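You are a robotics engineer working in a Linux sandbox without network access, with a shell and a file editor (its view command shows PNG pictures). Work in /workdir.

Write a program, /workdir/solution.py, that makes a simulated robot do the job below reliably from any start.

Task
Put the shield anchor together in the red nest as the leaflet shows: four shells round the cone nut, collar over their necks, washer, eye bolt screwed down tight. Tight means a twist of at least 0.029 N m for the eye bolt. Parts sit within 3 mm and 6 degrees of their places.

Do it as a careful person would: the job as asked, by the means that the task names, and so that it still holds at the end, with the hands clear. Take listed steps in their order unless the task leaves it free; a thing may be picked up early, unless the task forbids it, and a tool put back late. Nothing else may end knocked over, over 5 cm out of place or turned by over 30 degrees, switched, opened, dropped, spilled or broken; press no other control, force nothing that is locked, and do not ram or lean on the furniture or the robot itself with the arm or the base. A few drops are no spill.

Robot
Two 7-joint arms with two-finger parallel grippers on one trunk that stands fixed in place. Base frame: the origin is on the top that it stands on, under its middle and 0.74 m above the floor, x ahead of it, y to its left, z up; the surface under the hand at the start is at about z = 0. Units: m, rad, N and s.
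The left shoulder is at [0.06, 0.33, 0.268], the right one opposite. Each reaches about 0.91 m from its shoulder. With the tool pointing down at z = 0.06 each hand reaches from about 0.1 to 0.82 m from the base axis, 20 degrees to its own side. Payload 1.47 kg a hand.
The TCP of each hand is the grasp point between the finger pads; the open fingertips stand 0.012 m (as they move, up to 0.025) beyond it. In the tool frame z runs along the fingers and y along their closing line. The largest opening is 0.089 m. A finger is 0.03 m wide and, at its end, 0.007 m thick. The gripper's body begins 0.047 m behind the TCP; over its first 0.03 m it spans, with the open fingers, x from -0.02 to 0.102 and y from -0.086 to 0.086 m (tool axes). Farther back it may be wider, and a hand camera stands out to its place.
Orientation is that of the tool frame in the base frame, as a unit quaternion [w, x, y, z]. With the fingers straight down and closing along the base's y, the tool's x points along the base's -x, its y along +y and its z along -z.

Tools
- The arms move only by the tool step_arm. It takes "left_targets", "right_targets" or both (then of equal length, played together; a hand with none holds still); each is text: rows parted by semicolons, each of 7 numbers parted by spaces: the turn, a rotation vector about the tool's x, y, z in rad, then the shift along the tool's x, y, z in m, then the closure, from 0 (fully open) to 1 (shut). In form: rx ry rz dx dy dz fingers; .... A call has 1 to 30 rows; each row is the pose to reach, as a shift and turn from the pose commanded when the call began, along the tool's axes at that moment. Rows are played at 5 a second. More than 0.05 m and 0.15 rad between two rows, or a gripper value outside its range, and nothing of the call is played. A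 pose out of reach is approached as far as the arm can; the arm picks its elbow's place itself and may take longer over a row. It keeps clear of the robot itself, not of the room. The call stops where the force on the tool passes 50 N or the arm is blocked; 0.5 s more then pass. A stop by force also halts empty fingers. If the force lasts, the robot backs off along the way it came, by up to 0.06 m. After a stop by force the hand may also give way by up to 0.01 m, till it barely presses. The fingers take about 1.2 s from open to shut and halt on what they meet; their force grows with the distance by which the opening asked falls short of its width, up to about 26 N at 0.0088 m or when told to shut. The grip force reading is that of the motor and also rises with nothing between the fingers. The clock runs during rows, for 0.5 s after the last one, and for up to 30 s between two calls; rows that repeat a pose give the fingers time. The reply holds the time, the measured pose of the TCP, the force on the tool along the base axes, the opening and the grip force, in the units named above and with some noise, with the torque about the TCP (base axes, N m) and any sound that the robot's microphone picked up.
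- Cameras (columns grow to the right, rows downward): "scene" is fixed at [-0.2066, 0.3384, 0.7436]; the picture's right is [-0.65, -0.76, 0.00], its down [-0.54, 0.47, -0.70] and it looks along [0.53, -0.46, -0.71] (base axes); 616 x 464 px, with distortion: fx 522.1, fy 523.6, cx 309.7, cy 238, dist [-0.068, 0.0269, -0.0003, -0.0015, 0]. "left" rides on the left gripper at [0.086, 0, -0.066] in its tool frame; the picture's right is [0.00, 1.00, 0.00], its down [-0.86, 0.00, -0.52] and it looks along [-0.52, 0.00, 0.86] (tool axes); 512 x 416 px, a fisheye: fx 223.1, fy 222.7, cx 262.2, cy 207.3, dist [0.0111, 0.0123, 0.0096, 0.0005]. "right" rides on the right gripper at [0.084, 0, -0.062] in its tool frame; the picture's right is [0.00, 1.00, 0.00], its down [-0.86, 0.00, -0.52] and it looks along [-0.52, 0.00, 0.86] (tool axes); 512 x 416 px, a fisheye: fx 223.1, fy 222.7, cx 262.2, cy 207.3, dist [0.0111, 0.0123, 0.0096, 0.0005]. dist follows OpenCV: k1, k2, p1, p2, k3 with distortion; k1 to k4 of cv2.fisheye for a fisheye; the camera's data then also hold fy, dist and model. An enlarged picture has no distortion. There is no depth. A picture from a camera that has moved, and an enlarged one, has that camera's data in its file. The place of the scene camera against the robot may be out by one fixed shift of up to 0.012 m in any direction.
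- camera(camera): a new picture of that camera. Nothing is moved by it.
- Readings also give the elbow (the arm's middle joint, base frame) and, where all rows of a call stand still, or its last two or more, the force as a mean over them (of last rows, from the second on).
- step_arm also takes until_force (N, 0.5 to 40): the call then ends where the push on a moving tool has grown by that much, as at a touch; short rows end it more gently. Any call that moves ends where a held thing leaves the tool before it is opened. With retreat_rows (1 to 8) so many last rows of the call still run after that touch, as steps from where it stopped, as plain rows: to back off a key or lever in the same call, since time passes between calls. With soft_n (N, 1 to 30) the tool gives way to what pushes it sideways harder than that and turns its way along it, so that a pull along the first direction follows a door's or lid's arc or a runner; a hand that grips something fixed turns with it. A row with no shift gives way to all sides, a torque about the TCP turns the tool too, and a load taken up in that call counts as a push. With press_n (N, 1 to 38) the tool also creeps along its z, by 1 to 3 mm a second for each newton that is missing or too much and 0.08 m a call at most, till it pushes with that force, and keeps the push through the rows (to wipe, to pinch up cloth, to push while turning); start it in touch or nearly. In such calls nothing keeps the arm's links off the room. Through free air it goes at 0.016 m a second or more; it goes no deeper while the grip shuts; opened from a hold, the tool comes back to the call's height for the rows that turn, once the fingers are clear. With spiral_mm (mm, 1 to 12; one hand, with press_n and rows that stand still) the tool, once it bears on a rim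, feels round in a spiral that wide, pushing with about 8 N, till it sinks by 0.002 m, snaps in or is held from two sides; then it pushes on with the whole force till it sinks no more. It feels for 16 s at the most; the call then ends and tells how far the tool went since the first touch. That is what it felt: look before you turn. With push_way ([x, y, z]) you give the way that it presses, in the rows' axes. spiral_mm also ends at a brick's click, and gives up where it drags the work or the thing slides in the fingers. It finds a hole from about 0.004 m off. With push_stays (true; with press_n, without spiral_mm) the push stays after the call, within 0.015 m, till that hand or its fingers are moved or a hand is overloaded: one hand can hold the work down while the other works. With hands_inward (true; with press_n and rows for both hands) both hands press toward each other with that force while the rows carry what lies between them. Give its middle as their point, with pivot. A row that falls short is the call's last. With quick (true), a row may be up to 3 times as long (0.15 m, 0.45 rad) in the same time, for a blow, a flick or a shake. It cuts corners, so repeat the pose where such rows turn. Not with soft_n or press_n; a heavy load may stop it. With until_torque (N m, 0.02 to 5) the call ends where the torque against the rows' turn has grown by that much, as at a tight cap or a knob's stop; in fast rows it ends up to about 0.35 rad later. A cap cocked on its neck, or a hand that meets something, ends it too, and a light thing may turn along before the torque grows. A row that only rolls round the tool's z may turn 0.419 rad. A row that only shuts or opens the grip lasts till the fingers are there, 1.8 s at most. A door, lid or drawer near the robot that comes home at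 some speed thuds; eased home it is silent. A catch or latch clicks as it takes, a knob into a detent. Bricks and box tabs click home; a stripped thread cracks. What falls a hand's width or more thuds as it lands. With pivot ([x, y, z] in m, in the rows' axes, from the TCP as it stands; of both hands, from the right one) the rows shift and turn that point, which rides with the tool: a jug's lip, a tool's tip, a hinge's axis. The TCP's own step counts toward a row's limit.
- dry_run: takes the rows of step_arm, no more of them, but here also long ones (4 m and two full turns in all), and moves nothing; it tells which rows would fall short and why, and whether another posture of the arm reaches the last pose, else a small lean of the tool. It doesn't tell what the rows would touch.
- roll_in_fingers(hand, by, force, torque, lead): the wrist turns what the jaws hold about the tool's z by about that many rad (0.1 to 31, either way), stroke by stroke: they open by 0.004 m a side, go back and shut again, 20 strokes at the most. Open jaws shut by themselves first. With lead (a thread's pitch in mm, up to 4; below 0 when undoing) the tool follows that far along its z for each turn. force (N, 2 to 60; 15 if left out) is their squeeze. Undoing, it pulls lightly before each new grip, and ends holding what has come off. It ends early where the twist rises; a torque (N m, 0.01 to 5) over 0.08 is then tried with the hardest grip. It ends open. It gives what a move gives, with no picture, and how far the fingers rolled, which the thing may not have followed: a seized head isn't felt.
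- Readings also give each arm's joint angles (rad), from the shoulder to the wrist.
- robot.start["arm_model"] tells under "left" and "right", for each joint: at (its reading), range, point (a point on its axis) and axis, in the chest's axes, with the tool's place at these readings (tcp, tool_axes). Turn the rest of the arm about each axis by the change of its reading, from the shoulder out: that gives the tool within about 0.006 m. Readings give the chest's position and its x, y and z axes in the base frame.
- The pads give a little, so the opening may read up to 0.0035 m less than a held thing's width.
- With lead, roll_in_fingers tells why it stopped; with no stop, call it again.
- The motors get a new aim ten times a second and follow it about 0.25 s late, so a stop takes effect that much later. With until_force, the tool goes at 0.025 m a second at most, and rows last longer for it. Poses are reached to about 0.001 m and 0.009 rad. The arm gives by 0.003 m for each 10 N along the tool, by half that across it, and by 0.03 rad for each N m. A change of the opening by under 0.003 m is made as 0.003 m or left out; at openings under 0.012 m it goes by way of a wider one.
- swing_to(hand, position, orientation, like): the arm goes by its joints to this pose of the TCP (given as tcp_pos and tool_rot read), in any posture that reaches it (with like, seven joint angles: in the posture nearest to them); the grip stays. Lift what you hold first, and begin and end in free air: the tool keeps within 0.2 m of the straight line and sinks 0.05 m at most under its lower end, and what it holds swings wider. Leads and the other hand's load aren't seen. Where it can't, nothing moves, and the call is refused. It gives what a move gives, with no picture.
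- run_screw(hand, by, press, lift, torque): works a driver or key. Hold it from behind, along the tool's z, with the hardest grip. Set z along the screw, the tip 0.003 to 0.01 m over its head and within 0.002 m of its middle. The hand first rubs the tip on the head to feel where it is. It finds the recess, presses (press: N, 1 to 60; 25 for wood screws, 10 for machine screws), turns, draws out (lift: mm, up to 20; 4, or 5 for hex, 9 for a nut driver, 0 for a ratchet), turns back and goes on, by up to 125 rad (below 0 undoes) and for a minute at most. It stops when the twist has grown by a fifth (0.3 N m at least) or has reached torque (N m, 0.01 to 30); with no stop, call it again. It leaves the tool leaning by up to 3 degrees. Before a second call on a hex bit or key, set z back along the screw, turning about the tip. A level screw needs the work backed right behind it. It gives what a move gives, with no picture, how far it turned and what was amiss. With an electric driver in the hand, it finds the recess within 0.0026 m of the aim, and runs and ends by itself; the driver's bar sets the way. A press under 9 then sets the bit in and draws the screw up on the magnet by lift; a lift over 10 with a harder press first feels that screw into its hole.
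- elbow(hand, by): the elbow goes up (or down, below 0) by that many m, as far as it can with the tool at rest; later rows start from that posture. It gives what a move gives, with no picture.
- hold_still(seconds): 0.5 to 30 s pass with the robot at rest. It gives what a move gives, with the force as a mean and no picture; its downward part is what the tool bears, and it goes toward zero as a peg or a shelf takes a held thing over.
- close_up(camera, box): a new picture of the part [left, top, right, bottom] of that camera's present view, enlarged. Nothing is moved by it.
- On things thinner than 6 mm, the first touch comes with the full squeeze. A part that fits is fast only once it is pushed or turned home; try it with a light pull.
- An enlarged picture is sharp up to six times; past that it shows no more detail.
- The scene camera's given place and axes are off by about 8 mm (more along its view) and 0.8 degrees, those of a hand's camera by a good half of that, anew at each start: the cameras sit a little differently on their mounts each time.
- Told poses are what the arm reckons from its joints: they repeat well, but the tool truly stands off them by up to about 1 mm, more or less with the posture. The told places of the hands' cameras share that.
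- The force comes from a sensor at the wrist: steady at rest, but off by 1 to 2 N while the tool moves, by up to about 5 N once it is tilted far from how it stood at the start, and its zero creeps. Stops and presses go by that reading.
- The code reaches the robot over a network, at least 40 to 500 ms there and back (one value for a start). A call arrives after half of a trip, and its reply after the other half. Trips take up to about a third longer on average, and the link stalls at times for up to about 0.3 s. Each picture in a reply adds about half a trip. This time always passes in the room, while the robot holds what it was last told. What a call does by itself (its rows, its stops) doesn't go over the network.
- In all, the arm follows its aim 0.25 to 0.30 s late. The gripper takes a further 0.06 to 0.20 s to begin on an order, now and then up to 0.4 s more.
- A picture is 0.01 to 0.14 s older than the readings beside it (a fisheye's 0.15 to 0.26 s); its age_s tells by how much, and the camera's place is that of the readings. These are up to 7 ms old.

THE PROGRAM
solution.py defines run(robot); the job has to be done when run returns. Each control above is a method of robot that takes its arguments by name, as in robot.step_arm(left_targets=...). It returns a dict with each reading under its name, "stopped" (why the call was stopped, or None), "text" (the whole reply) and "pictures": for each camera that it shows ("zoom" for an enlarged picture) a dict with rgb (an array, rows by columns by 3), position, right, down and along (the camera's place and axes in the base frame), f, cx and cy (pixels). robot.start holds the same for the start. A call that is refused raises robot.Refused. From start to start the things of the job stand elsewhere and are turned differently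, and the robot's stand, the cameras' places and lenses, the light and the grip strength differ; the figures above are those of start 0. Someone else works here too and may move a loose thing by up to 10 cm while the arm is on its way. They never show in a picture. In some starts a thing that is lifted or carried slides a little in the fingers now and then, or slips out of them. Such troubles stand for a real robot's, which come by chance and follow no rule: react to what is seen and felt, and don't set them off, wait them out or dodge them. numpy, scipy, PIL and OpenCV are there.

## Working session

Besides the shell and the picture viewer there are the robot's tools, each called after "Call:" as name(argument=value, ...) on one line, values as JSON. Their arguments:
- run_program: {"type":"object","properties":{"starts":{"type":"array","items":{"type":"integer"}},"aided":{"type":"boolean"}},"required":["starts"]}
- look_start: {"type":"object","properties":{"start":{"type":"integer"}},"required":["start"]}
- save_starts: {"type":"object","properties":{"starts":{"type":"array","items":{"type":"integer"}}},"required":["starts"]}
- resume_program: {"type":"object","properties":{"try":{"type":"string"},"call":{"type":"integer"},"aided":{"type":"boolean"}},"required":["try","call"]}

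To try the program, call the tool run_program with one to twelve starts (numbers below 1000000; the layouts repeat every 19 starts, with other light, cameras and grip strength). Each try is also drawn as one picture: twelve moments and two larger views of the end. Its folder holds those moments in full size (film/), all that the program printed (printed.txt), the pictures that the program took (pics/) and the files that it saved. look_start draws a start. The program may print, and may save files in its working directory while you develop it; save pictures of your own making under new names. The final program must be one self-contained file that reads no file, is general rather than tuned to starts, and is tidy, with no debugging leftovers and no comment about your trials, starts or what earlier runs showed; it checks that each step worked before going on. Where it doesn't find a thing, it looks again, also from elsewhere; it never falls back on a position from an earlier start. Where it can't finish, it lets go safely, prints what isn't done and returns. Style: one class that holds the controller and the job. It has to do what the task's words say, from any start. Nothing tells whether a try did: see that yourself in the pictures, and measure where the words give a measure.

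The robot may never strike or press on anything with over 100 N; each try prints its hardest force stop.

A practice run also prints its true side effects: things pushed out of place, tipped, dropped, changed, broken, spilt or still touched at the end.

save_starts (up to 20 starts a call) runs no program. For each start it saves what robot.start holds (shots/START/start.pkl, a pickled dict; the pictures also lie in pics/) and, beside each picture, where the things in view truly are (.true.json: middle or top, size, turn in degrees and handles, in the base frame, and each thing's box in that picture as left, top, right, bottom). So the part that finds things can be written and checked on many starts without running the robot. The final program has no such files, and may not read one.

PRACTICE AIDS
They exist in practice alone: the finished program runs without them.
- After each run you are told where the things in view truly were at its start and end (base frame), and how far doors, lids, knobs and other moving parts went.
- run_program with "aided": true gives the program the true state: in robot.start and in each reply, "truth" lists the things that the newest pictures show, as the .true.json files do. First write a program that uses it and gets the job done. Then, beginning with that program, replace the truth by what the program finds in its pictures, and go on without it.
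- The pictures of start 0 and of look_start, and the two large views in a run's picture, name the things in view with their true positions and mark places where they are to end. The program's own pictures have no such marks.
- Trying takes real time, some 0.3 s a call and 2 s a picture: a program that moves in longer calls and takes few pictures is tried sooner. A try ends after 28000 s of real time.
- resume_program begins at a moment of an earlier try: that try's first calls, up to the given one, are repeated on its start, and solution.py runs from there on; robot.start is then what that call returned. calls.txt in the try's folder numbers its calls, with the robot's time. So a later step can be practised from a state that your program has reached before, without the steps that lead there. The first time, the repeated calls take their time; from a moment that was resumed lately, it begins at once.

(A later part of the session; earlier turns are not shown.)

View /workdir/v/sc0.png

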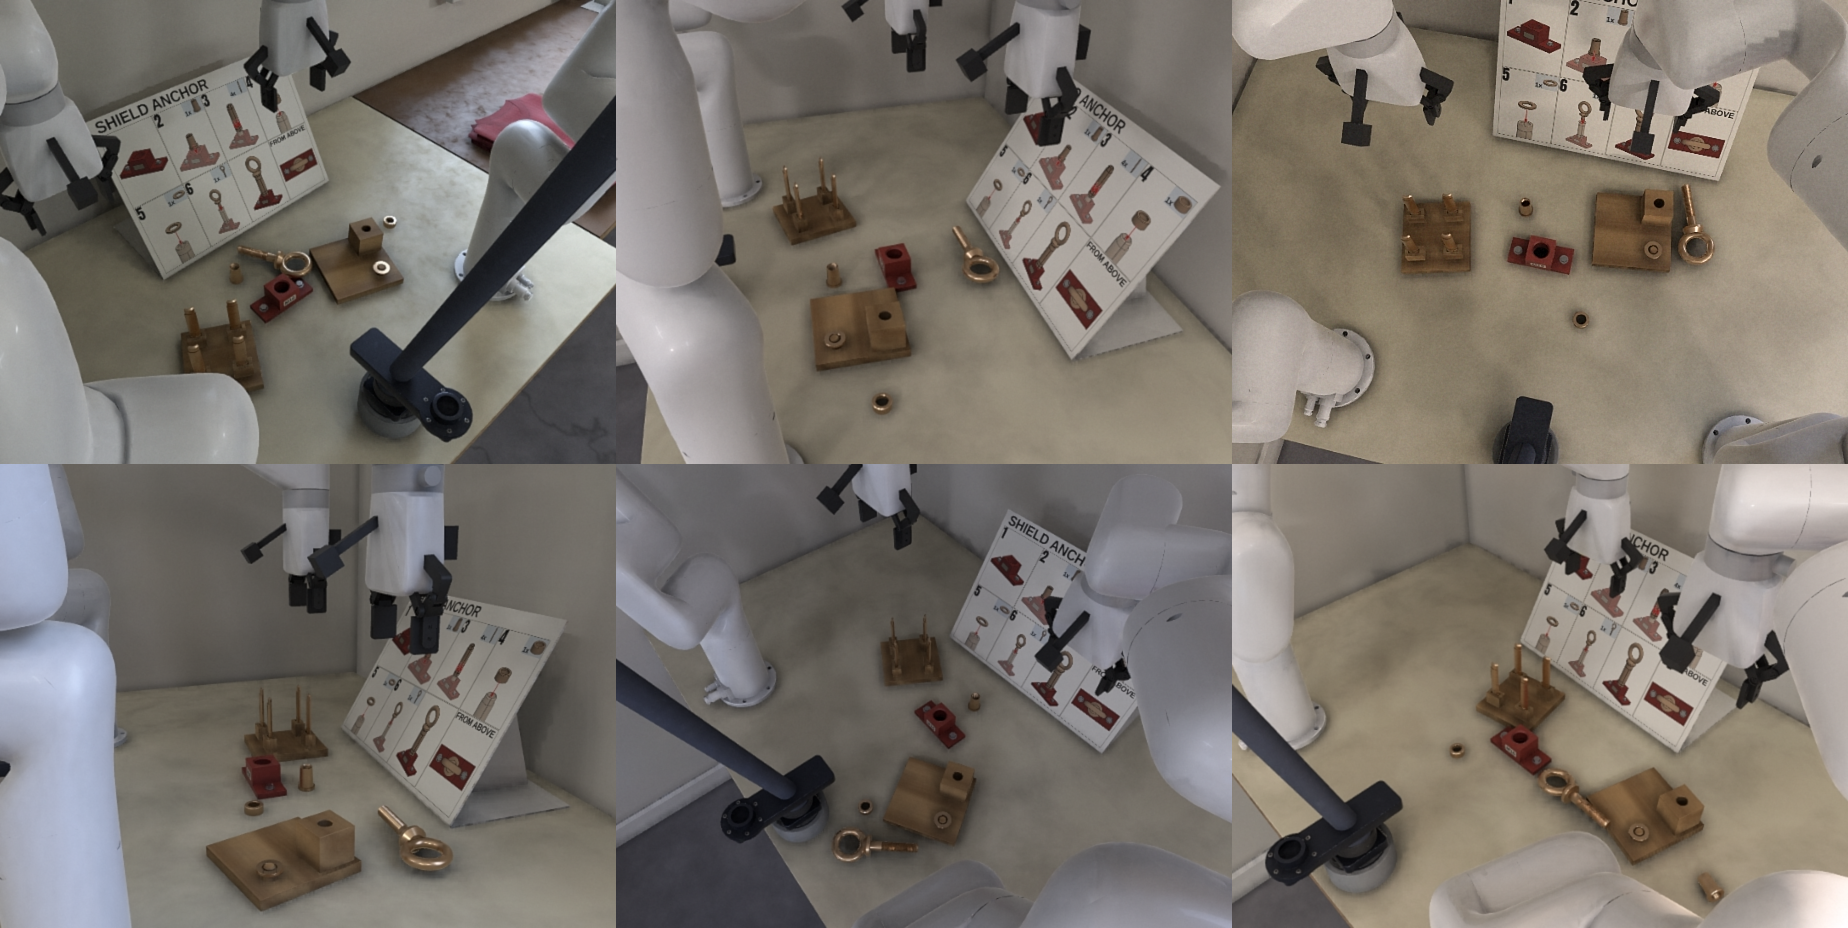

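View /workdir/v/sc6.png

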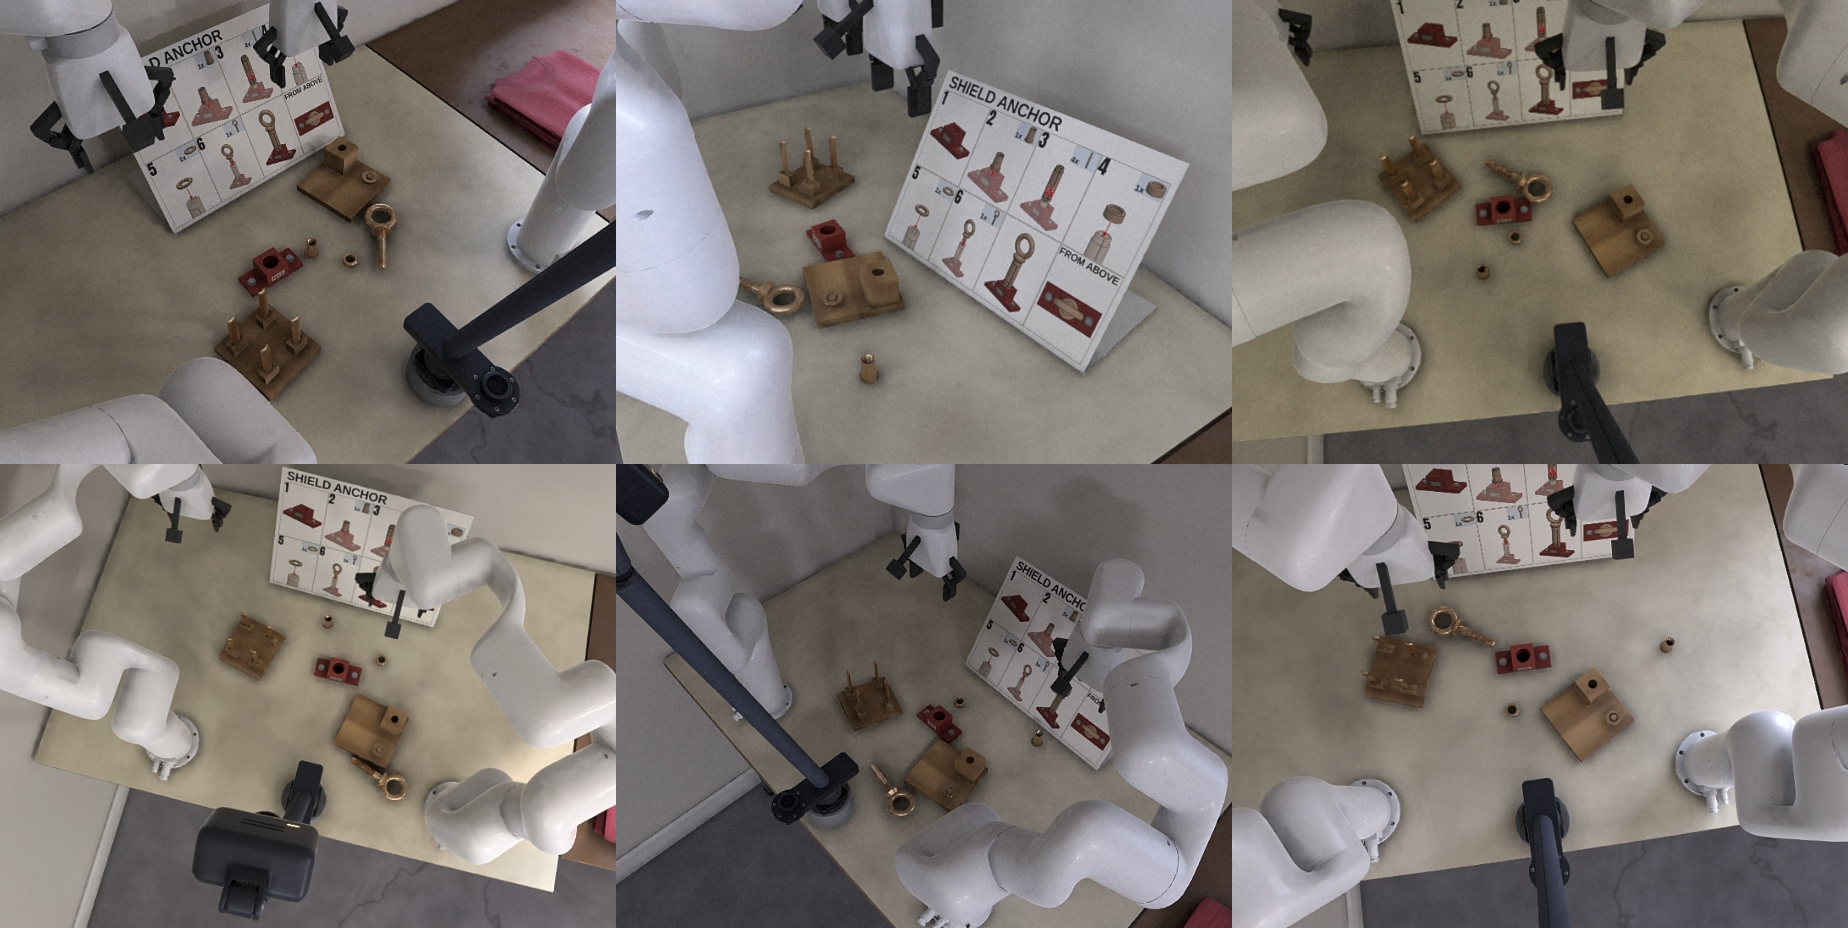

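View /workdir/v/sc12.png

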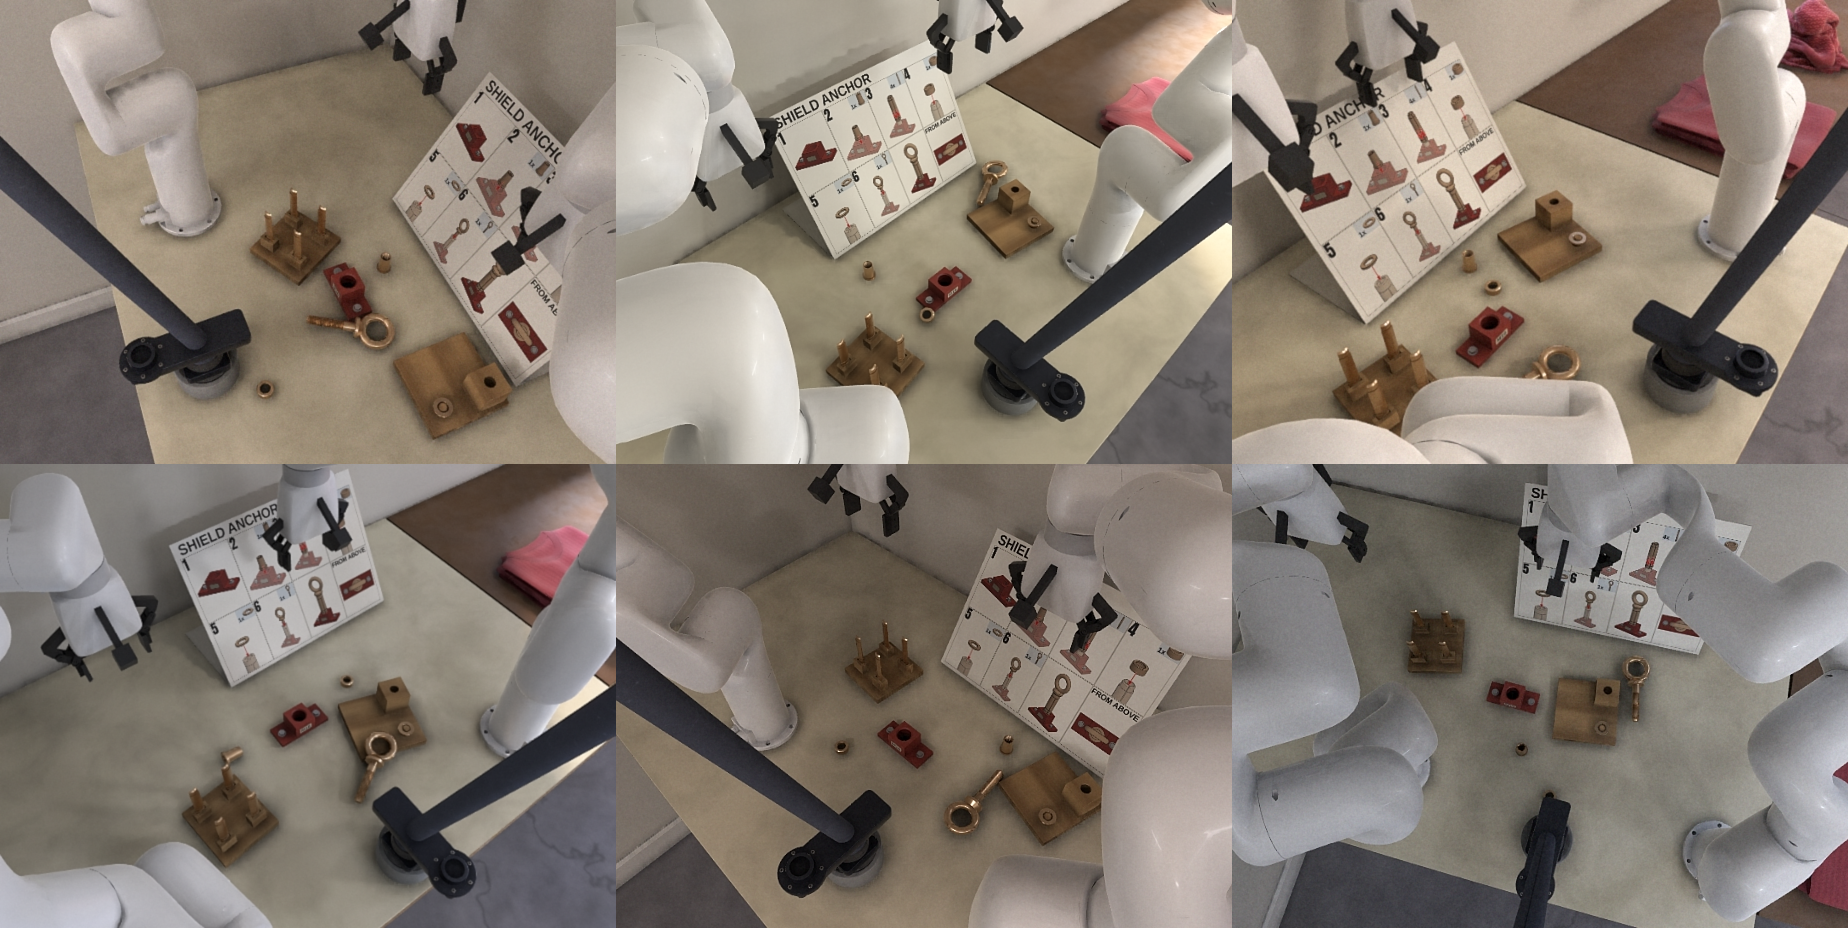

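```bash
cd /workdir; cat > solution.py <<'EOF'
import numpy as np, cv2
def run(robot):
    def z(cam, box, name):
        r = robot.close_up(camera=cam, box=box)
        p = r['pictures']['zoom']
        print(name, {k:(v if k!='rgb' else v.shape) for k,v in p.items()})
        print(r['text'])
        cv2.imwrite(name+'.png', p['rgb'][:,:,::-1])
    z('scene',[265,65,580,380],'leaf')
    z('scene',[295,95,430,215],'leaf12')
    z('scene',[395,125,570,270],'leaf34')
    z('scene',[265,165,410,305],'leaf56')
    z('scene',[355,215,520,370],'leaf78')
    z('scene',[145,115,245,215],'shells')
    z('scene',[175,205,255,275],'nest')
    z('scene',[175,240,300,335],'holder')
    z('scene',[115,265,200,325],'bolt')
    z('scene',[225,340,285,395],'nut')
    print(robot.start.get('truth'))
    print([m for m in dir(robot) if not m.startswith('_')])
EOF
```

```text
(no output)
```

Call:
run_program(starts=[7], aided=true)

```text
start 7: the program ran to its end; ended at 2 s after 10 calls; force stops 0; side effects: none; picture: runs/002_start7/film.png
truly, at the start (base frame, m): cone nut middle [0.243, -0.196, 0.018], turned -142.0 degrees; shield shell middle [0.322, 0.309, 0.06], turned -156.0 degrees; shield shell middle [0.348, 0.251, 0.06], turned -156.0 degrees; shield shell middle [0.384, 0.337, 0.06], turned -156.0 degrees; shield shell middle [0.41, 0.279, 0.06], turned -156.0 degrees; shield collar middle [0.153, 0.185, 0.006], turned -103.0 degrees; thick washer middle [0.255, -0.054, 0.025], turned -103.0 degrees; eye bolt middle [0.173, 0.026, 0.018], turned 32.0 degrees; shell holder middle [0.366, 0.294, 0.019], turned -66.0 degrees; shield anchor leaflet middle [0.541, -0.119, 0.133], turned -79.0 degrees; eye bolt holder middle [0.298, -0.028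, 0.029], turned -103.0 degrees
truly, at the end (base frame, m): cone nut middle [0.243, -0.196, 0.018], turned -142.0 degrees; shield shell middle [0.322, 0.309, 0.06], turned -156.0 degrees; shield shell middle [0.348, 0.251, 0.06], turned -156.0 degrees; shield shell middle [0.384, 0.337, 0.06], turned -156.0 degrees; shield shell middle [0.41, 0.279, 0.06], turned -156.0 degrees; shield collar middle [0.153, 0.185, 0.006], turned -103.0 degrees; thick washer middle [0.255, -0.054, 0.025], turned -103.0 degrees; eye bolt middle [0.173, 0.026, 0.018], turned 32.0 degrees; shell holder middle [0.366, 0.294, 0.019], turned -66.0 degrees; shield anchor leaflet middle [0.541, -0.119, 0.133], turned -79.0 degrees; eye bolt holder middle [0.298, -0.028, 0.029], turned -103.0 degrees
74]), 'right': array([ 0.8536, -0.521 ,  0.    ]), 'down': array([-0.3125, -0.512 , -0.8002]), 'along': array([ 0.4169,  0.683 , -0.5998]), 'f': 2845.9, 'cx': 659.5, 'cy': -9.6, 'age_s': 0.025, 'rgb': (462, 616, 3)}
4.85 times; it has an f, cx and cy of its own
bolt {'position': array([ 0.0355, -0.6668,  0.6174]), 'right': array([ 0.8536, -0.521 ,  0.    ]), 'down': array([-0.3125, -0.512 , -0.8002]), 'along': array([ 0.4169,  0.683 , -0.5998]), 'f': 4196.5, 'cx': 1402.1, 'cy': -178.3, 'age_s': 0.042, 'rgb': (462, 616, 3)}
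7.15 times; it has an f, cx and cy of its own
nut {'position': array([ 0.0355, -0.6668,  0.6174]), 'right': array([ 0.8536, -0.521 ,  0.    ]), 'down': array([-0.3125, -0.512 , -0.8002]), 'along': array([ 0.4169,  0.683 , -0.5998]), 'f': 4875.5, 'cx': 764.2, 'cy': -846.9, 'age_s': 0.026, 'rgb': (462, 616, 3)}
8.31 times; it has an f, cx and cy of its own
[{'name': 'cone nut', 'centre': [0.243, -0.196, 0.018], 'size': [0.026, 0.026, 0.035], 'yaw': -142.0, 'tilt': 0, 'foot_top_z': [0.0, 0.035]}, {'name': 'shield shell', 'centre': [0.322, 0.309, 0.06], 'size': [0.007, 0.017, 0.092], 'yaw': -156.0, 'tilt': 0, 'foot_top_z': [0.014, 0.106]}, {'name': 'shield shell', 'centre': [0.348, 0.251, 0.06], 'size': [0.007, 0.017, 0.092], 'yaw': -156.0, 'tilt': 0, 'foot_top_z': [0.014, 0.106]}, {'name': 'shield shell', 'centre': [0.384, 0.337, 0.06], 'size': [0.007, 0.017, 0.092], 'yaw': -156.0, 'tilt': 0, 'foot_top_z': [0.014, 0.106]}, {'name': 'shield shell', 'centre': [0.41, 0.279, 0.06], 'size': [0.007, 0.017, 0.092], 'yaw': -156.0, 'tilt': 0, 'foot_top_z': [0.014, 0.106]}, {'name': 'shield collar', 'centre': [0.153, 0.185, 0.006], 'size': [0.027, 0.027, 0.012], 'yaw': -103.0, 'tilt': 0, 'foot_top_z': [0.0, 0.012]}, {'name': 'thick washer', 'centre': [0.255, -0.054, 0.025], 'size': [0.03, 0.03, 0.003], 'yaw': -103.0, 'tilt': 0, 'foot_top_z': [0.023, 0.026]}, {'name': 'eye bolt', 'centre': [0.173, 0.026, 0.018], 'size': [0.061, 0.035, 0.147], 'yaw': 32.0, 'tilt': 90, 'foot_top_z': [0.0, 0.035]}, {'name': 'shell holder', 'centre': [0.366, 0.294, 0.019], 'size': [0.116, 0.124, 0.038], 'yaw': -66.0, 'tilt': 0, 'foot_top_z': [0.0, 0.038]}, {'name': 'shield anchor leaflet', 'centre': [0.541, -0.119, 0.133], 'size': [0.42, 0.193, 0.265], 'yaw': -79.0, 'tilt': 0, 'foot_top_z': [0.0, 0.265]},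 {'name': 'eye bolt holder', 'centre': [0.298, -0.028, 0.029], 'size': [0.132, 0.132, 0.058], 'yaw': -103.0, 'tilt': 0, 'foot_top_z': [0.0, 0.058]}]
['Refused', 'start']
```

```bash
cd /workdir; ls -R runs/002_start7 | head -60; cat runs/002_start7/calls.txt; cd runs/002_start7; python3 -c "
import cv2, numpy as np
g=[cv2.resize(cv2.imread(n+'.png'),(616,462)) for n in ['leaf12','leaf34','leaf56','leaf78']]
cv2.imwrite('/workdir/v/a.png',np.vstack([np.hstack(g[:2]),np.hstack(g[2:])]))
g=[cv2.resize(cv2.imread(n+'.png'),(616,462)) for n in ['leaf','shells','nest','holder','bolt','nut']]
cv2.imwrite('/workdir/v/b.png',np.vstack([np.hstack(g[:3]),np.hstack(g[3:])]))
"
```

```text
runs/002_start7:
bolt.png
calls.txt
film
film.png
holder.png
leaf.png
leaf12.png
leaf34.png
leaf56.png
leaf78.png
nest.png
nut.png
pics
printed.txt
shells.png
solution.py

runs/002_start7/film:
00_0s.png
01_0s.png
02_0s.png
03_0s.png
04_0s.png
05_0s.png
06_2s.png
07_2s.png
08_2s.png
09_2s.png
10_2s.png
11_2s.png

runs/002_start7/pics:
000_left.json
000_left.png
000_right.json
000_right.png
000_scene.json
000_scene.png
001_zoom.json
001_zoom.png
002_zoom.json
002_zoom.png
003_zoom.json
003_zoom.png
004_zoom.json
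004_zoom.png
005_zoom.json
005_zoom.png
006_zoom.json
006_zoom.png
007_zoom.json
007_zoom.png
008_zoom.json
008_zoom.png
009_zoom.json
009_zoom.png
010_zoom.json
010_zoom.png
1 0.1 s close_up
2 0.2 s close_up
3 0.4 s close_up
4 0.5 s close_up
5 0.7 s close_up
6 0.8 s close_up
7 1.0 s close_up
8 1.1 s close_up
9 1.3 s close_up
10 1.4 s close_up
```

View /workdir/v/a.png

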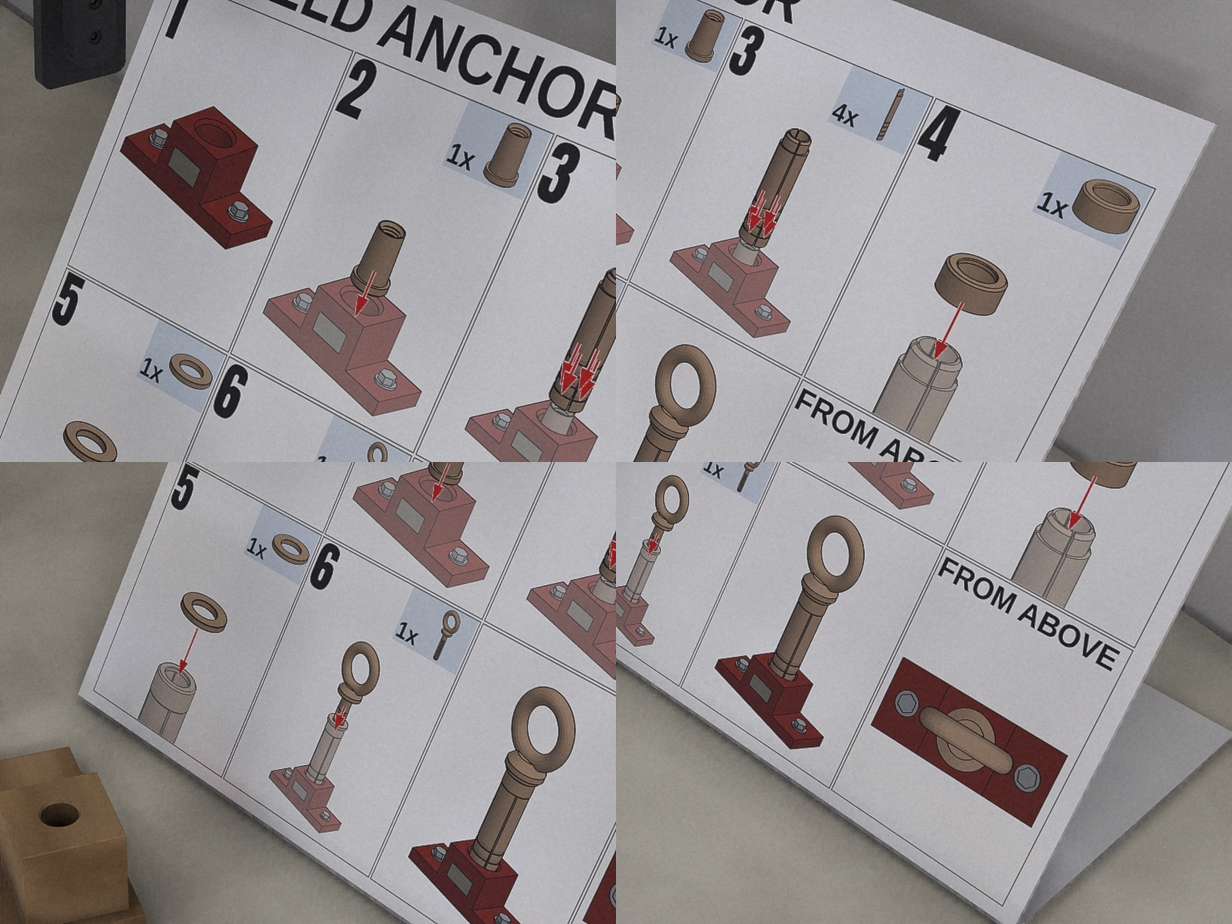

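View /workdir/v/b.png

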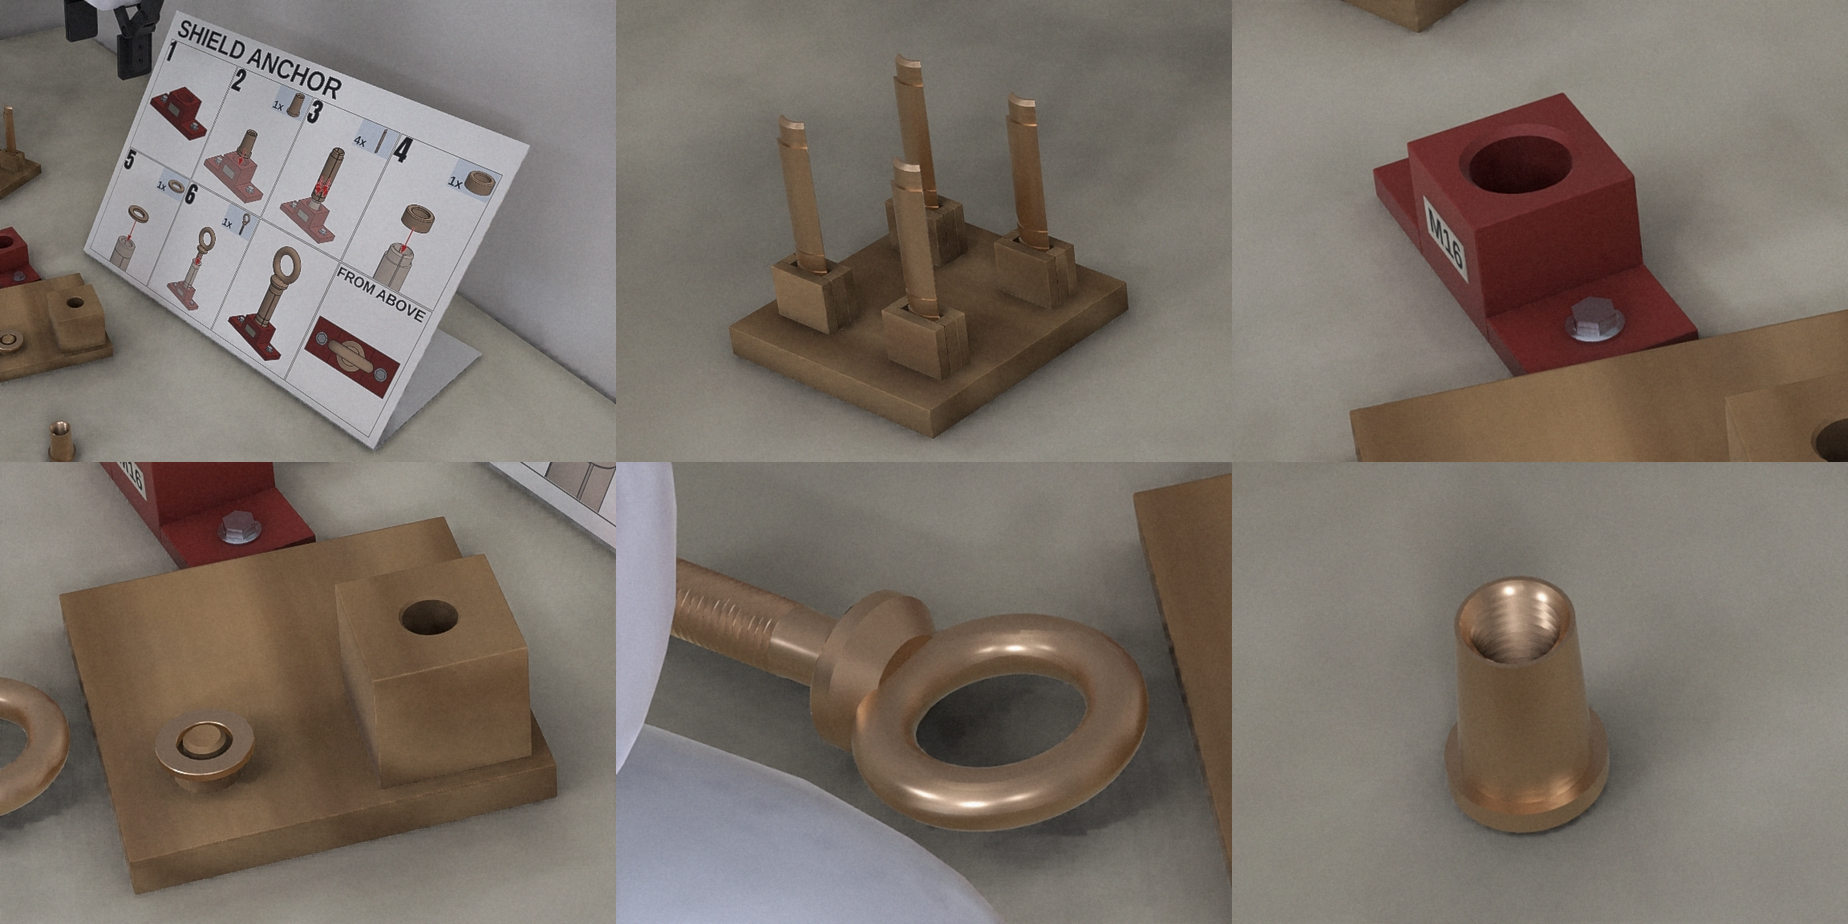

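```bash
cd /workdir; cat > solution.py <<'EOF'
import numpy as np, cv2
def run(robot):
    def z(cam, c, w, name):
        h=w*0.75
        box=[int(c[0]-w/2),int(c[1]-h/2),int(c[0]+w/2),int(c[1]+h/2)]
        r = robot.close_up(camera=cam, box=box)
        p = r['pictures']['zoom']
        cv2.imwrite(name+'.png', p['rgb'][:,:,::-1])
    z('scene',(437,190),100,'z1')
    z('scene',(498,225),100,'z2')
    z('scene',(400,268),120,'z3')
    z('scene',(380,160),100,'z4')
    z('scene',(305,225),100,'z5')
    z('scene',(455,305),100,'z6')
EOF
```

```text
(no output)
```

Call:
run_program(starts=[7], aided=true)

```text
start 7: the program ran to its end; ended at 1 s after 6 calls; force stops 0; side effects: none; picture: runs/003_start7/film.png
truly, at the start (base frame, m): cone nut middle [0.243, -0.196, 0.018], turned -142.0 degrees; shield shell middle [0.322, 0.309, 0.06], turned -156.0 degrees; shield shell middle [0.348, 0.251, 0.06], turned -156.0 degrees; shield shell middle [0.384, 0.337, 0.06], turned -156.0 degrees; shield shell middle [0.41, 0.279, 0.06], turned -156.0 degrees; shield collar middle [0.153, 0.185, 0.006], turned -103.0 degrees; thick washer middle [0.255, -0.054, 0.025], turned -103.0 degrees; eye bolt middle [0.173, 0.026, 0.018], turned 32.0 degrees; shell holder middle [0.366, 0.294, 0.019], turned -66.0 degrees; shield anchor leaflet middle [0.541, -0.119, 0.133], turned -79.0 degrees; eye bolt holder middle [0.298, -0.028, 0.029], turned -103.0 degrees
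truly, at the end (base frame, m): cone nut middle [0.243, -0.196, 0.018], turned -142.0 degrees; shield shell middle [0.322, 0.309, 0.06], turned -156.0 degrees; shield shell middle [0.348, 0.251, 0.06], turned -156.0 degrees; shield shell middle [0.384, 0.337, 0.06], turned -156.0 degrees; shield shell middle [0.41, 0.279, 0.06], turned -156.0 degrees; shield collar middle [0.153, 0.185, 0.006], turned -103.0 degrees; thick washer middle [0.255, -0.054, 0.025], turned -103.0 degrees; eye bolt middle [0.173, 0.026, 0.018], turned 32.0 degrees; shell holder middle [0.366, 0.294, 0.019], turned -66.0 degrees; shield anchor leaflet middle [0.541, -0.119, 0.133], turned -79.0 degrees; eye bolt holder middle [0.298, -0.028, 0.029], turned -103.0 degrees
```

```bash
cd /workdir; cat > mont.py <<'EOF'
import sys, cv2, numpy as np
def montage(files, out, cols=3, size=(616,462), label=True):
    g=[]
    for f in files:
        im=cv2.imread(f) if isinstance(f,str) else f
        s=min(size[0]/im.shape[1], size[1]/im.shape[0])
        im=cv2.resize(im,(int(im.shape[1]*s),int(im.shape[0]*s)),interpolation=cv2.INTER_AREA if s<1 else cv2.INTER_CUBIC)
        c=np.zeros((size[1],size[0],3),np.uint8); c[:im.shape[0],:im.shape[1]]=im
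        if label and isinstance(f,str): cv2.putText(c,f.split('/')[-1][:-4],(3,14),0,0.5,(0,255,255),1)
        g.append(c)
    while len(g)%cols: g.append(np.zeros_like(g[0]))
    cv2.imwrite(out,np.vstack([np.hstack(g[i:i+cols]) for i in range(0,len(g),cols)]))
if __name__=='__main__':
    out=sys.argv[1]; cols=int(sys.argv[2]); w=int(sys.argv[3])
    montage(sys.argv[4:],out,cols,(w,int(w*0.8)))
EOF
python3 mont.py v/a.png 3 600 runs/003_start7/z?.png
```

```text
(no output)
```

View /workdir/v/a.png

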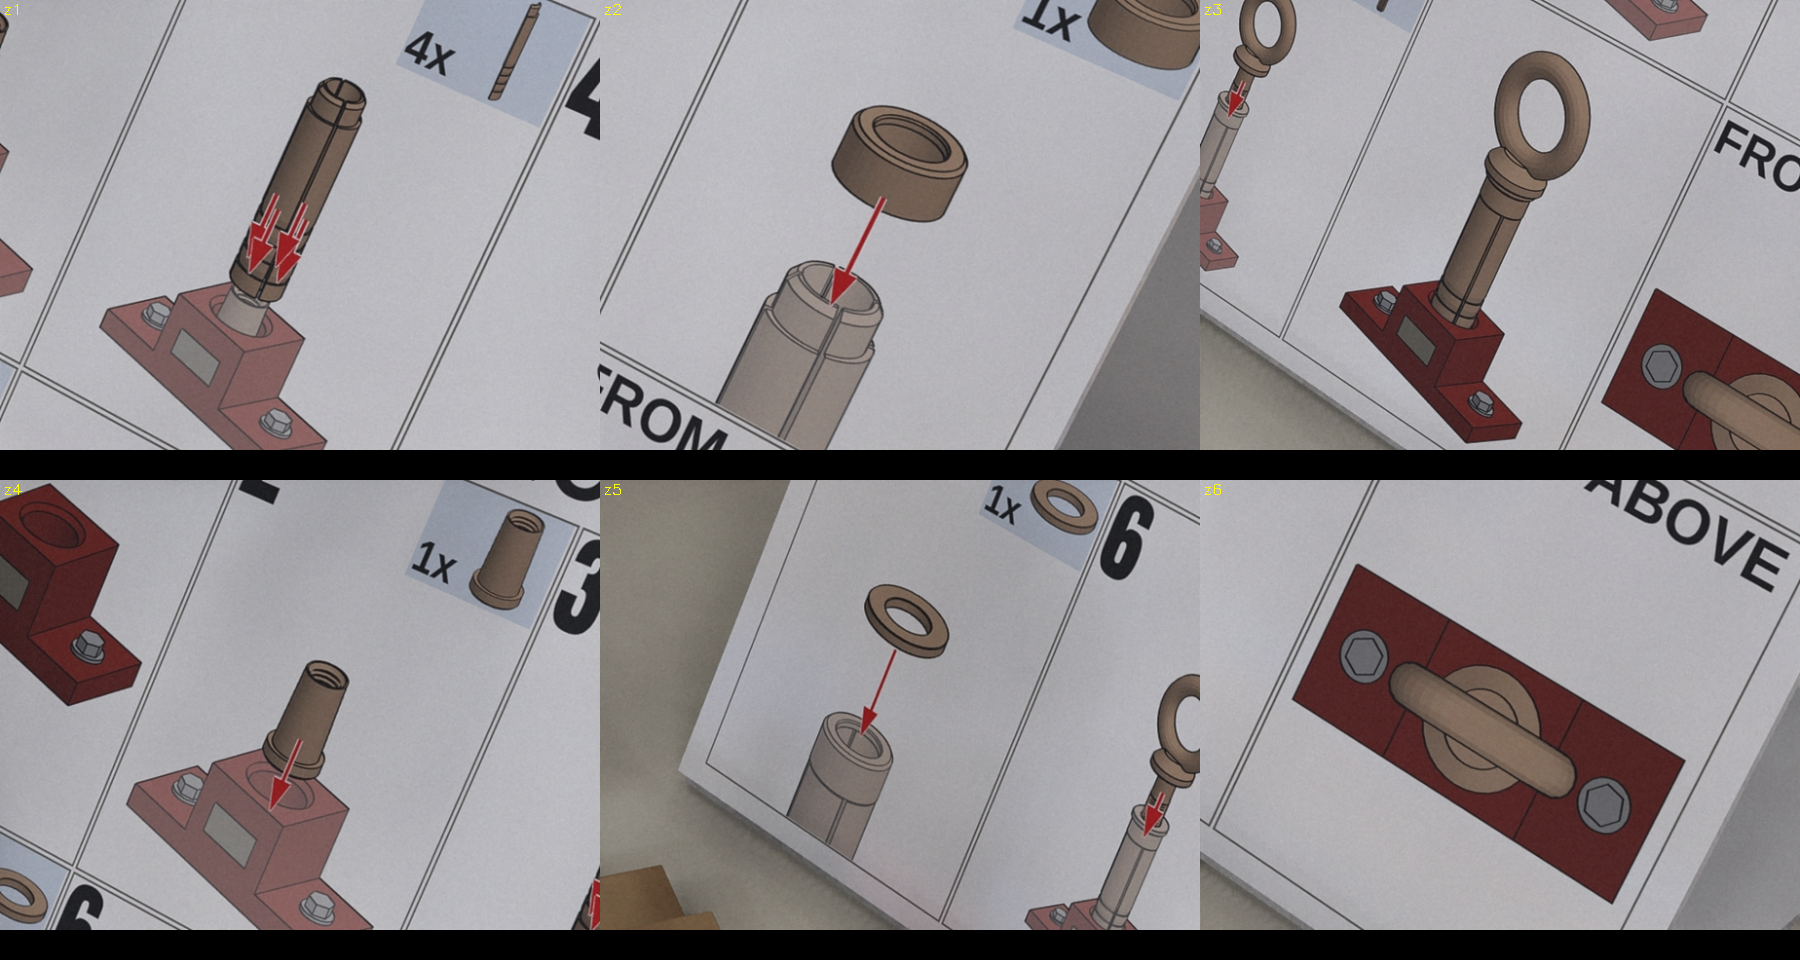

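Call:
look_start(start=2)

```text
t: 0.0
left_tcp_pos: [0.3877, 0.2537, 0.2965]
left_tool_rot: [0.001, -0.003, 1.0, 0.0]
left_wrist_force: [0.0, 0.0, 0.0]
left_ft_torque: [0.0, 0.0, 0.0]
left_gripper_width: 0.0887
left_finger_force: 0.1
left_joint angles: [1.395, -0.831, -0.815, 2.264, -0.571, 1.527, -2.337]
left_elbow: [0.0641, 0.526, 0.492]
right_tcp_pos: [0.4578, -0.0668, 0.2698]
right_tool_rot: [0.0, -0.001, 1.0, 0.0]
right_wrist_force: [0.0, 0.0, 0.0]
right_ft_torque: [0.0, 0.0, 0.0]
right_gripper_width: 0.0887
right_finger_force: 0.0
right_joint angles: [0.49, 0.0, 0.093, 1.92, 0.0, 1.222, -2.559]
right_elbow: [0.1039, -0.3011, 0.5608]
chest position: [0.0, -0.0004, 0.268]
chest axes: [[1.0, 0.0004, 0.0], [-0.0004, 1.0, 0.0], [0.0, 0.0, 1.0]]
pictures: runs/004_start2/pics/000_scene.png, runs/004_start2/pics/000_right.png, runs/004_start2/pics/000_left.png
```

View /workdir/runs/003_start7/film.png

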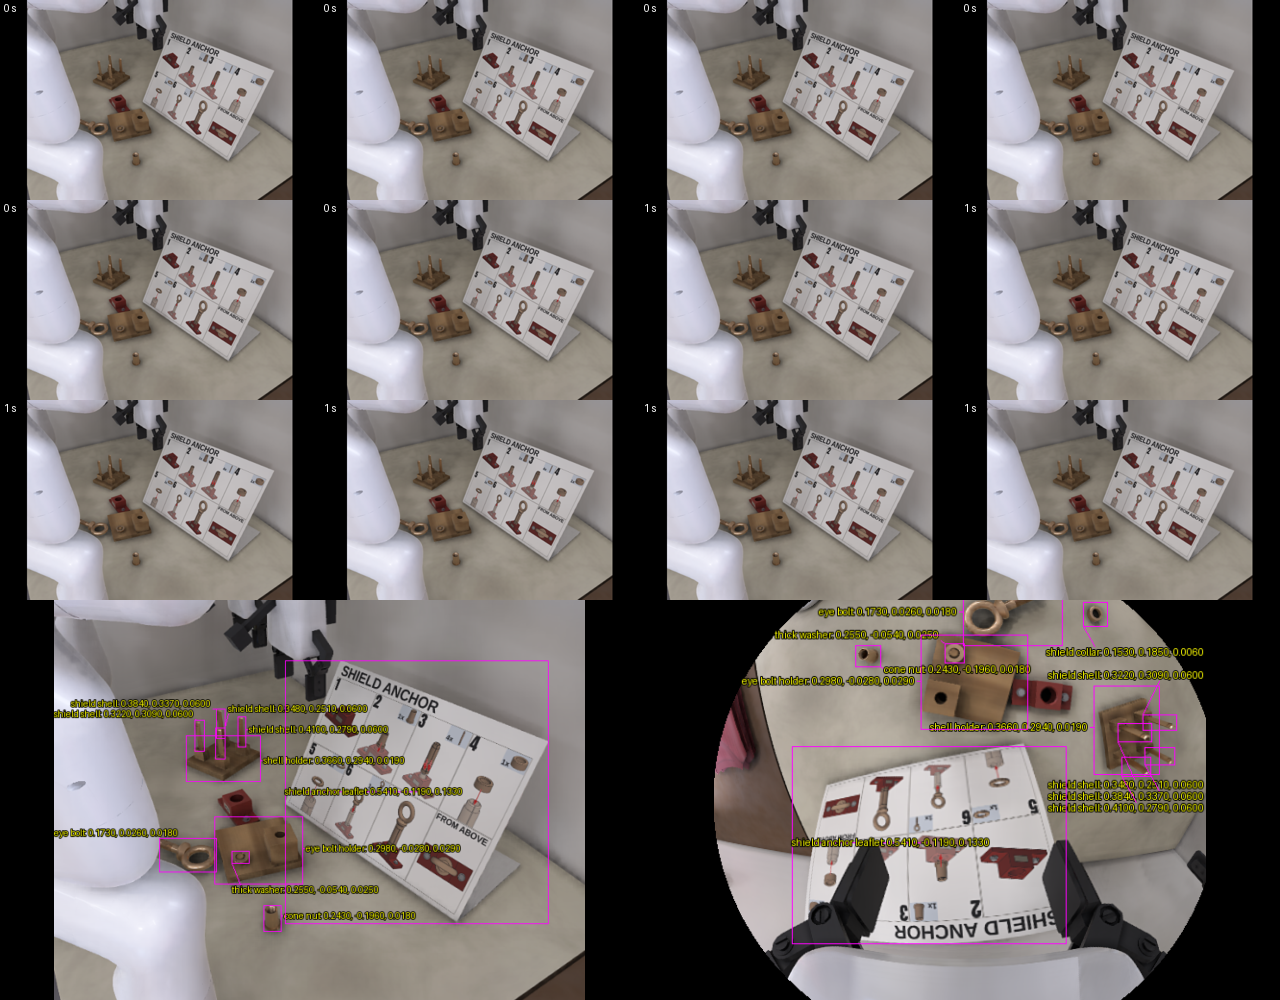

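```bash
cd /workdir; cat > solution.py <<'EOF'
import numpy as np, cv2, os, time, pickle, sys
from scipy.spatial.transform import Rotation as Rot
def Rq(q): return Rot.from_quat([q[1],q[2],q[3],q[0]]).as_matrix()
def qR(R):
    x,y,z,w=Rot.from_matrix(R).as_quat(); return [w,x,y,z]
def down(yaw, tilt=0):
    # yaw 0: camera on the -x side
    R=np.array([[-1,0,0],[0,1,0],[0,0,-1.]])
    return Rot.from_euler('z',yaw).as_matrix()@R@Rot.from_euler('y',tilt).as_matrix()
def run(robot):
    print(os.getcwd(), os.path.exists('/workdir/mont.py'), sys.version, os.cpu_count())
    st=dict(robot.start)
    def upd(r):
        st.update(r); return r
    def move(h,p,R,g=0):
        p0=np.array(st[h+'_tcp_pos']); R0=Rq(st[h+'_tool_rot'])
        d=R0.T@(np.array(p)-p0); w=Rot.from_matrix(R0.T@R).as_rotvec()
        n=int(max(np.linalg.norm(d)/0.04,np.linalg.norm(w)/0.14))+1
        rows=[list(w*k/n)+list(d*k/n)+[g] for k in range(1,n+1)]
        rows.append(rows[-1])
        t=time.time()
        r=upd(robot.step_arm(**{h+'_targets':';'.join(' '.join('%.5f'%v for v in row) for row in rows)}))
        print('move',time.time()-t, np.round(np.array(st[h+'_tcp_pos'])-p,4), list(r.get('pictures',{}).keys()))
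        print(r['text']); return r
    r=move('right',[0.42,0.0,0.2],down(0))
    print({k:v for k,v in r.items() if k not in('pictures','text','truth')})
    t=time.time(); r=robot.camera(camera='right'); print('cam',time.time()-t, r['text'], r.keys())
    t=time.time(); r=robot.close_up(camera='right',box=[200,40,320,140]); print('zoom',time.time()-t, r['text'], r.keys(), {k:(v if k!='rgb' else v.shape) for k,v in r['pictures']['zoom'].items()})
    t=time.time(); r=robot.close_up(camera='right',box=[0,0,512,416]); print('zoom',time.time()-t, r['text'], r.keys(), {k:(v if k!='rgb' else v.shape) for k,v in r['pictures']['zoom'].items()})
    t=time.time(); r=robot.dry_run(right_targets='0 0 1 0 0 0 0;0 0 -1 0 0 0 0; 0 0 -2 0 0 0 0; 0 1.5 0 0 0 0 0'); print('dry',time.time()-t, r)
    t=time.time(); r=robot.swing_to(hand='right',position=[0.35,-0.05,0.2],orientation=qR(down(1.0))); print('swing',time.time()-t, r)
    t=time.time(); r=robot.hold_still(seconds=0.5); print('hold',time.time()-t, r)
EOF
```

```text
(no output)
```

Call:
run_program(starts=[2])

```text
start 2: the program ran to its end; ended at 10 s after 7 calls; force stops 0; side effects: none; picture: runs/005_start2/film.png
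truly, at the start (base frame, m): cone nut middle [0.393, 0.089, 0.018], turned -50.0 degrees; shield shell middle [0.269, 0.251, 0.06], turned -166.0 degrees; shield shell middle [0.284, 0.189, 0.06], turned -166.0 degrees; shield shell middle [0.334, 0.268, 0.06], turned -166.0 degrees; shield shell middle [0.35, 0.206, 0.06], turned -166.0 degrees; shield collar middle [0.22, -0.043, 0.006], turned -31.0 degrees; thick washer middle [0.358, -0.139, 0.025], turned -83.0 degrees; eye bolt middle [0.421, -0.2, 0.017], turned -73.0 degrees; shield anchor leaflet middle [0.618, -0.03, 0.133], turned -91.0 degrees; eye bolt holder middle [0.39, -0.101, 0.029], turned -83.0 degrees; shell holder middle [0.309, 0.228, 0.019], turned -76.0 degrees
truly, at the end (base frame, m): cone nut middle [0.393, 0.089, 0.018], turned -50.0 degrees; shield shell middle [0.269, 0.251, 0.06], turned -166.0 degrees; shield shell middle [0.284, 0.189, 0.06], turned -166.0 degrees; shield shell middle [0.334, 0.268, 0.06], turned -166.0 degrees; shield shell middle [0.35, 0.206, 0.06], turned -166.0 degrees; shield collar middle [0.22, -0.043, 0.006], turned -31.0 degrees; thick washer middle [0.358, -0.139, 0.025], turned -83.0 degrees; eye bolt middle [0.421, -0.2, 0.017], turned -73.0 degrees; eye bolt holder middle [0.39, -0.101, 0.029], turned -83.0 degrees; shield anchor leaflet middle [0.618, -0.03, 0.133], turned -91.0 degrees; shell holder middle [0.309, 0.228, 0.019], turned -76.0 degrees
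0], 'left_wrist_force': [0.1, 0.0, 0.0], 'left_ft_torque': [0.0, 0.01, 0.0], 'left_gripper_width': 0.0887, 'left_finger_force': 0.1, 'left_joint angles': [1.393, -0.833, -0.815, 2.265, -0.571, 1.527, -2.337], 'left_elbow': [0.0641, 0.526, 0.492], 'right_tcp_pos': [0.3498, -0.0506, 0.2002], 'right_tool_rot': [0.001, -0.48, 0.877, 0.0], 'right_wrist_force': [-0.1, 0.2, 0.1], 'right_ft_torque': [-0.02, -0.02, 0.0], 'right_gripper_width': 0.0887, 'right_finger_force': 0.1, 'right_joint angles': [-0.639, -0.689, 1.215, 2.285, 0.688, 1.225, 2.353], 'right_elbow': [-0.0488, -0.1879, 0.5062], 'chest position': [0.0, -0.0004, 0.268], 'chest axes': [[1.0, 0.0, 0.0], [0.0, 1.0, 0.0], [0.0, 0.0, 1.0]], 'pictures': {}}
hold 1.2728497982025146 {'stopped': None, 'text': 't: 10.0\nleft_tcp_pos: [0.3877, 0.2537, 0.2965]\nleft_tool_rot: [0.001, -0.003, 1.0, 0.0]\nleft_wrist_force: [0.0, -0.1, 0.0]\nleft_mean force: [-0.01, -0.03, -0.03]\nleft_ft_torque: [0.02, 0.0, 0.0]\nleft_gripper_width: 0.0887\nleft_finger_force: 0.0\nleft_joint angles: [1.393, -0.833, -0.815, 2.265, -0.571, 1.527, -2.337]\nleft_elbow: [0.0641, 0.526, 0.492]\nright_tcp_pos: [0.3498, -0.0504, 0.2004]\nright_tool_rot: [0.002, -0.481, 0.877, 0.001]\nright_wrist_force: [-0.1, -0.1, 0.0]\nright_mean force: [-0.02, 0.0, 0.03]\nright_ft_torque: [0.02, -0.02, 0.0]\nright_gripper_width: 0.0887\nright_finger_force: 0.1\nright_joint angles: [-0.637, -0.689, 1.215, 2.285, 0.688, 1.225, 2.353]\nright_elbow: [-0.0488, -0.1879, 0.5062]\nchest position: [0.0, -0.0004, 0.268]\nchest axes: [[1.0, 0.0, 0.0], [0.0, 1.0, 0.0], [0.0, 0.0, 1.0]]', 't': 10.0, 'left_tcp_pos': [0.3877, 0.2537, 0.2965], 'left_tool_rot': [0.001, -0.003, 1.0, 0.0], 'left_wrist_force': [0.0, -0.1, 0.0], 'left_mean force': [-0.01, -0.03, -0.03], 'left_ft_torque': [0.02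, 0.0, 0.0], 'left_gripper_width': 0.0887, 'left_finger_force': 0.0, 'left_joint angles': [1.393, -0.833, -0.815, 2.265, -0.571, 1.527, -2.337], 'left_elbow': [0.0641, 0.526, 0.492], 'right_tcp_pos': [0.3498, -0.0504, 0.2004], 'right_tool_rot': [0.002, -0.481, 0.877, 0.001], 'right_wrist_force': [-0.1, -0.1, 0.0], 'right_mean force': [-0.02, 0.0, 0.03], 'right_ft_torque': [0.02, -0.02, 0.0], 'right_gripper_width': 0.0887, 'right_finger_force': 0.1, 'right_joint angles': [-0.637, -0.689, 1.215, 2.285, 0.688, 1.225, 2.353], 'right_elbow': [-0.0488, -0.1879, 0.5062], 'chest position': [0.0, -0.0004, 0.268], 'chest axes': [[1.0, 0.0, 0.0], [0.0, 1.0, 0.0], [0.0, 0.0, 1.0]], 'pictures': {}}
```

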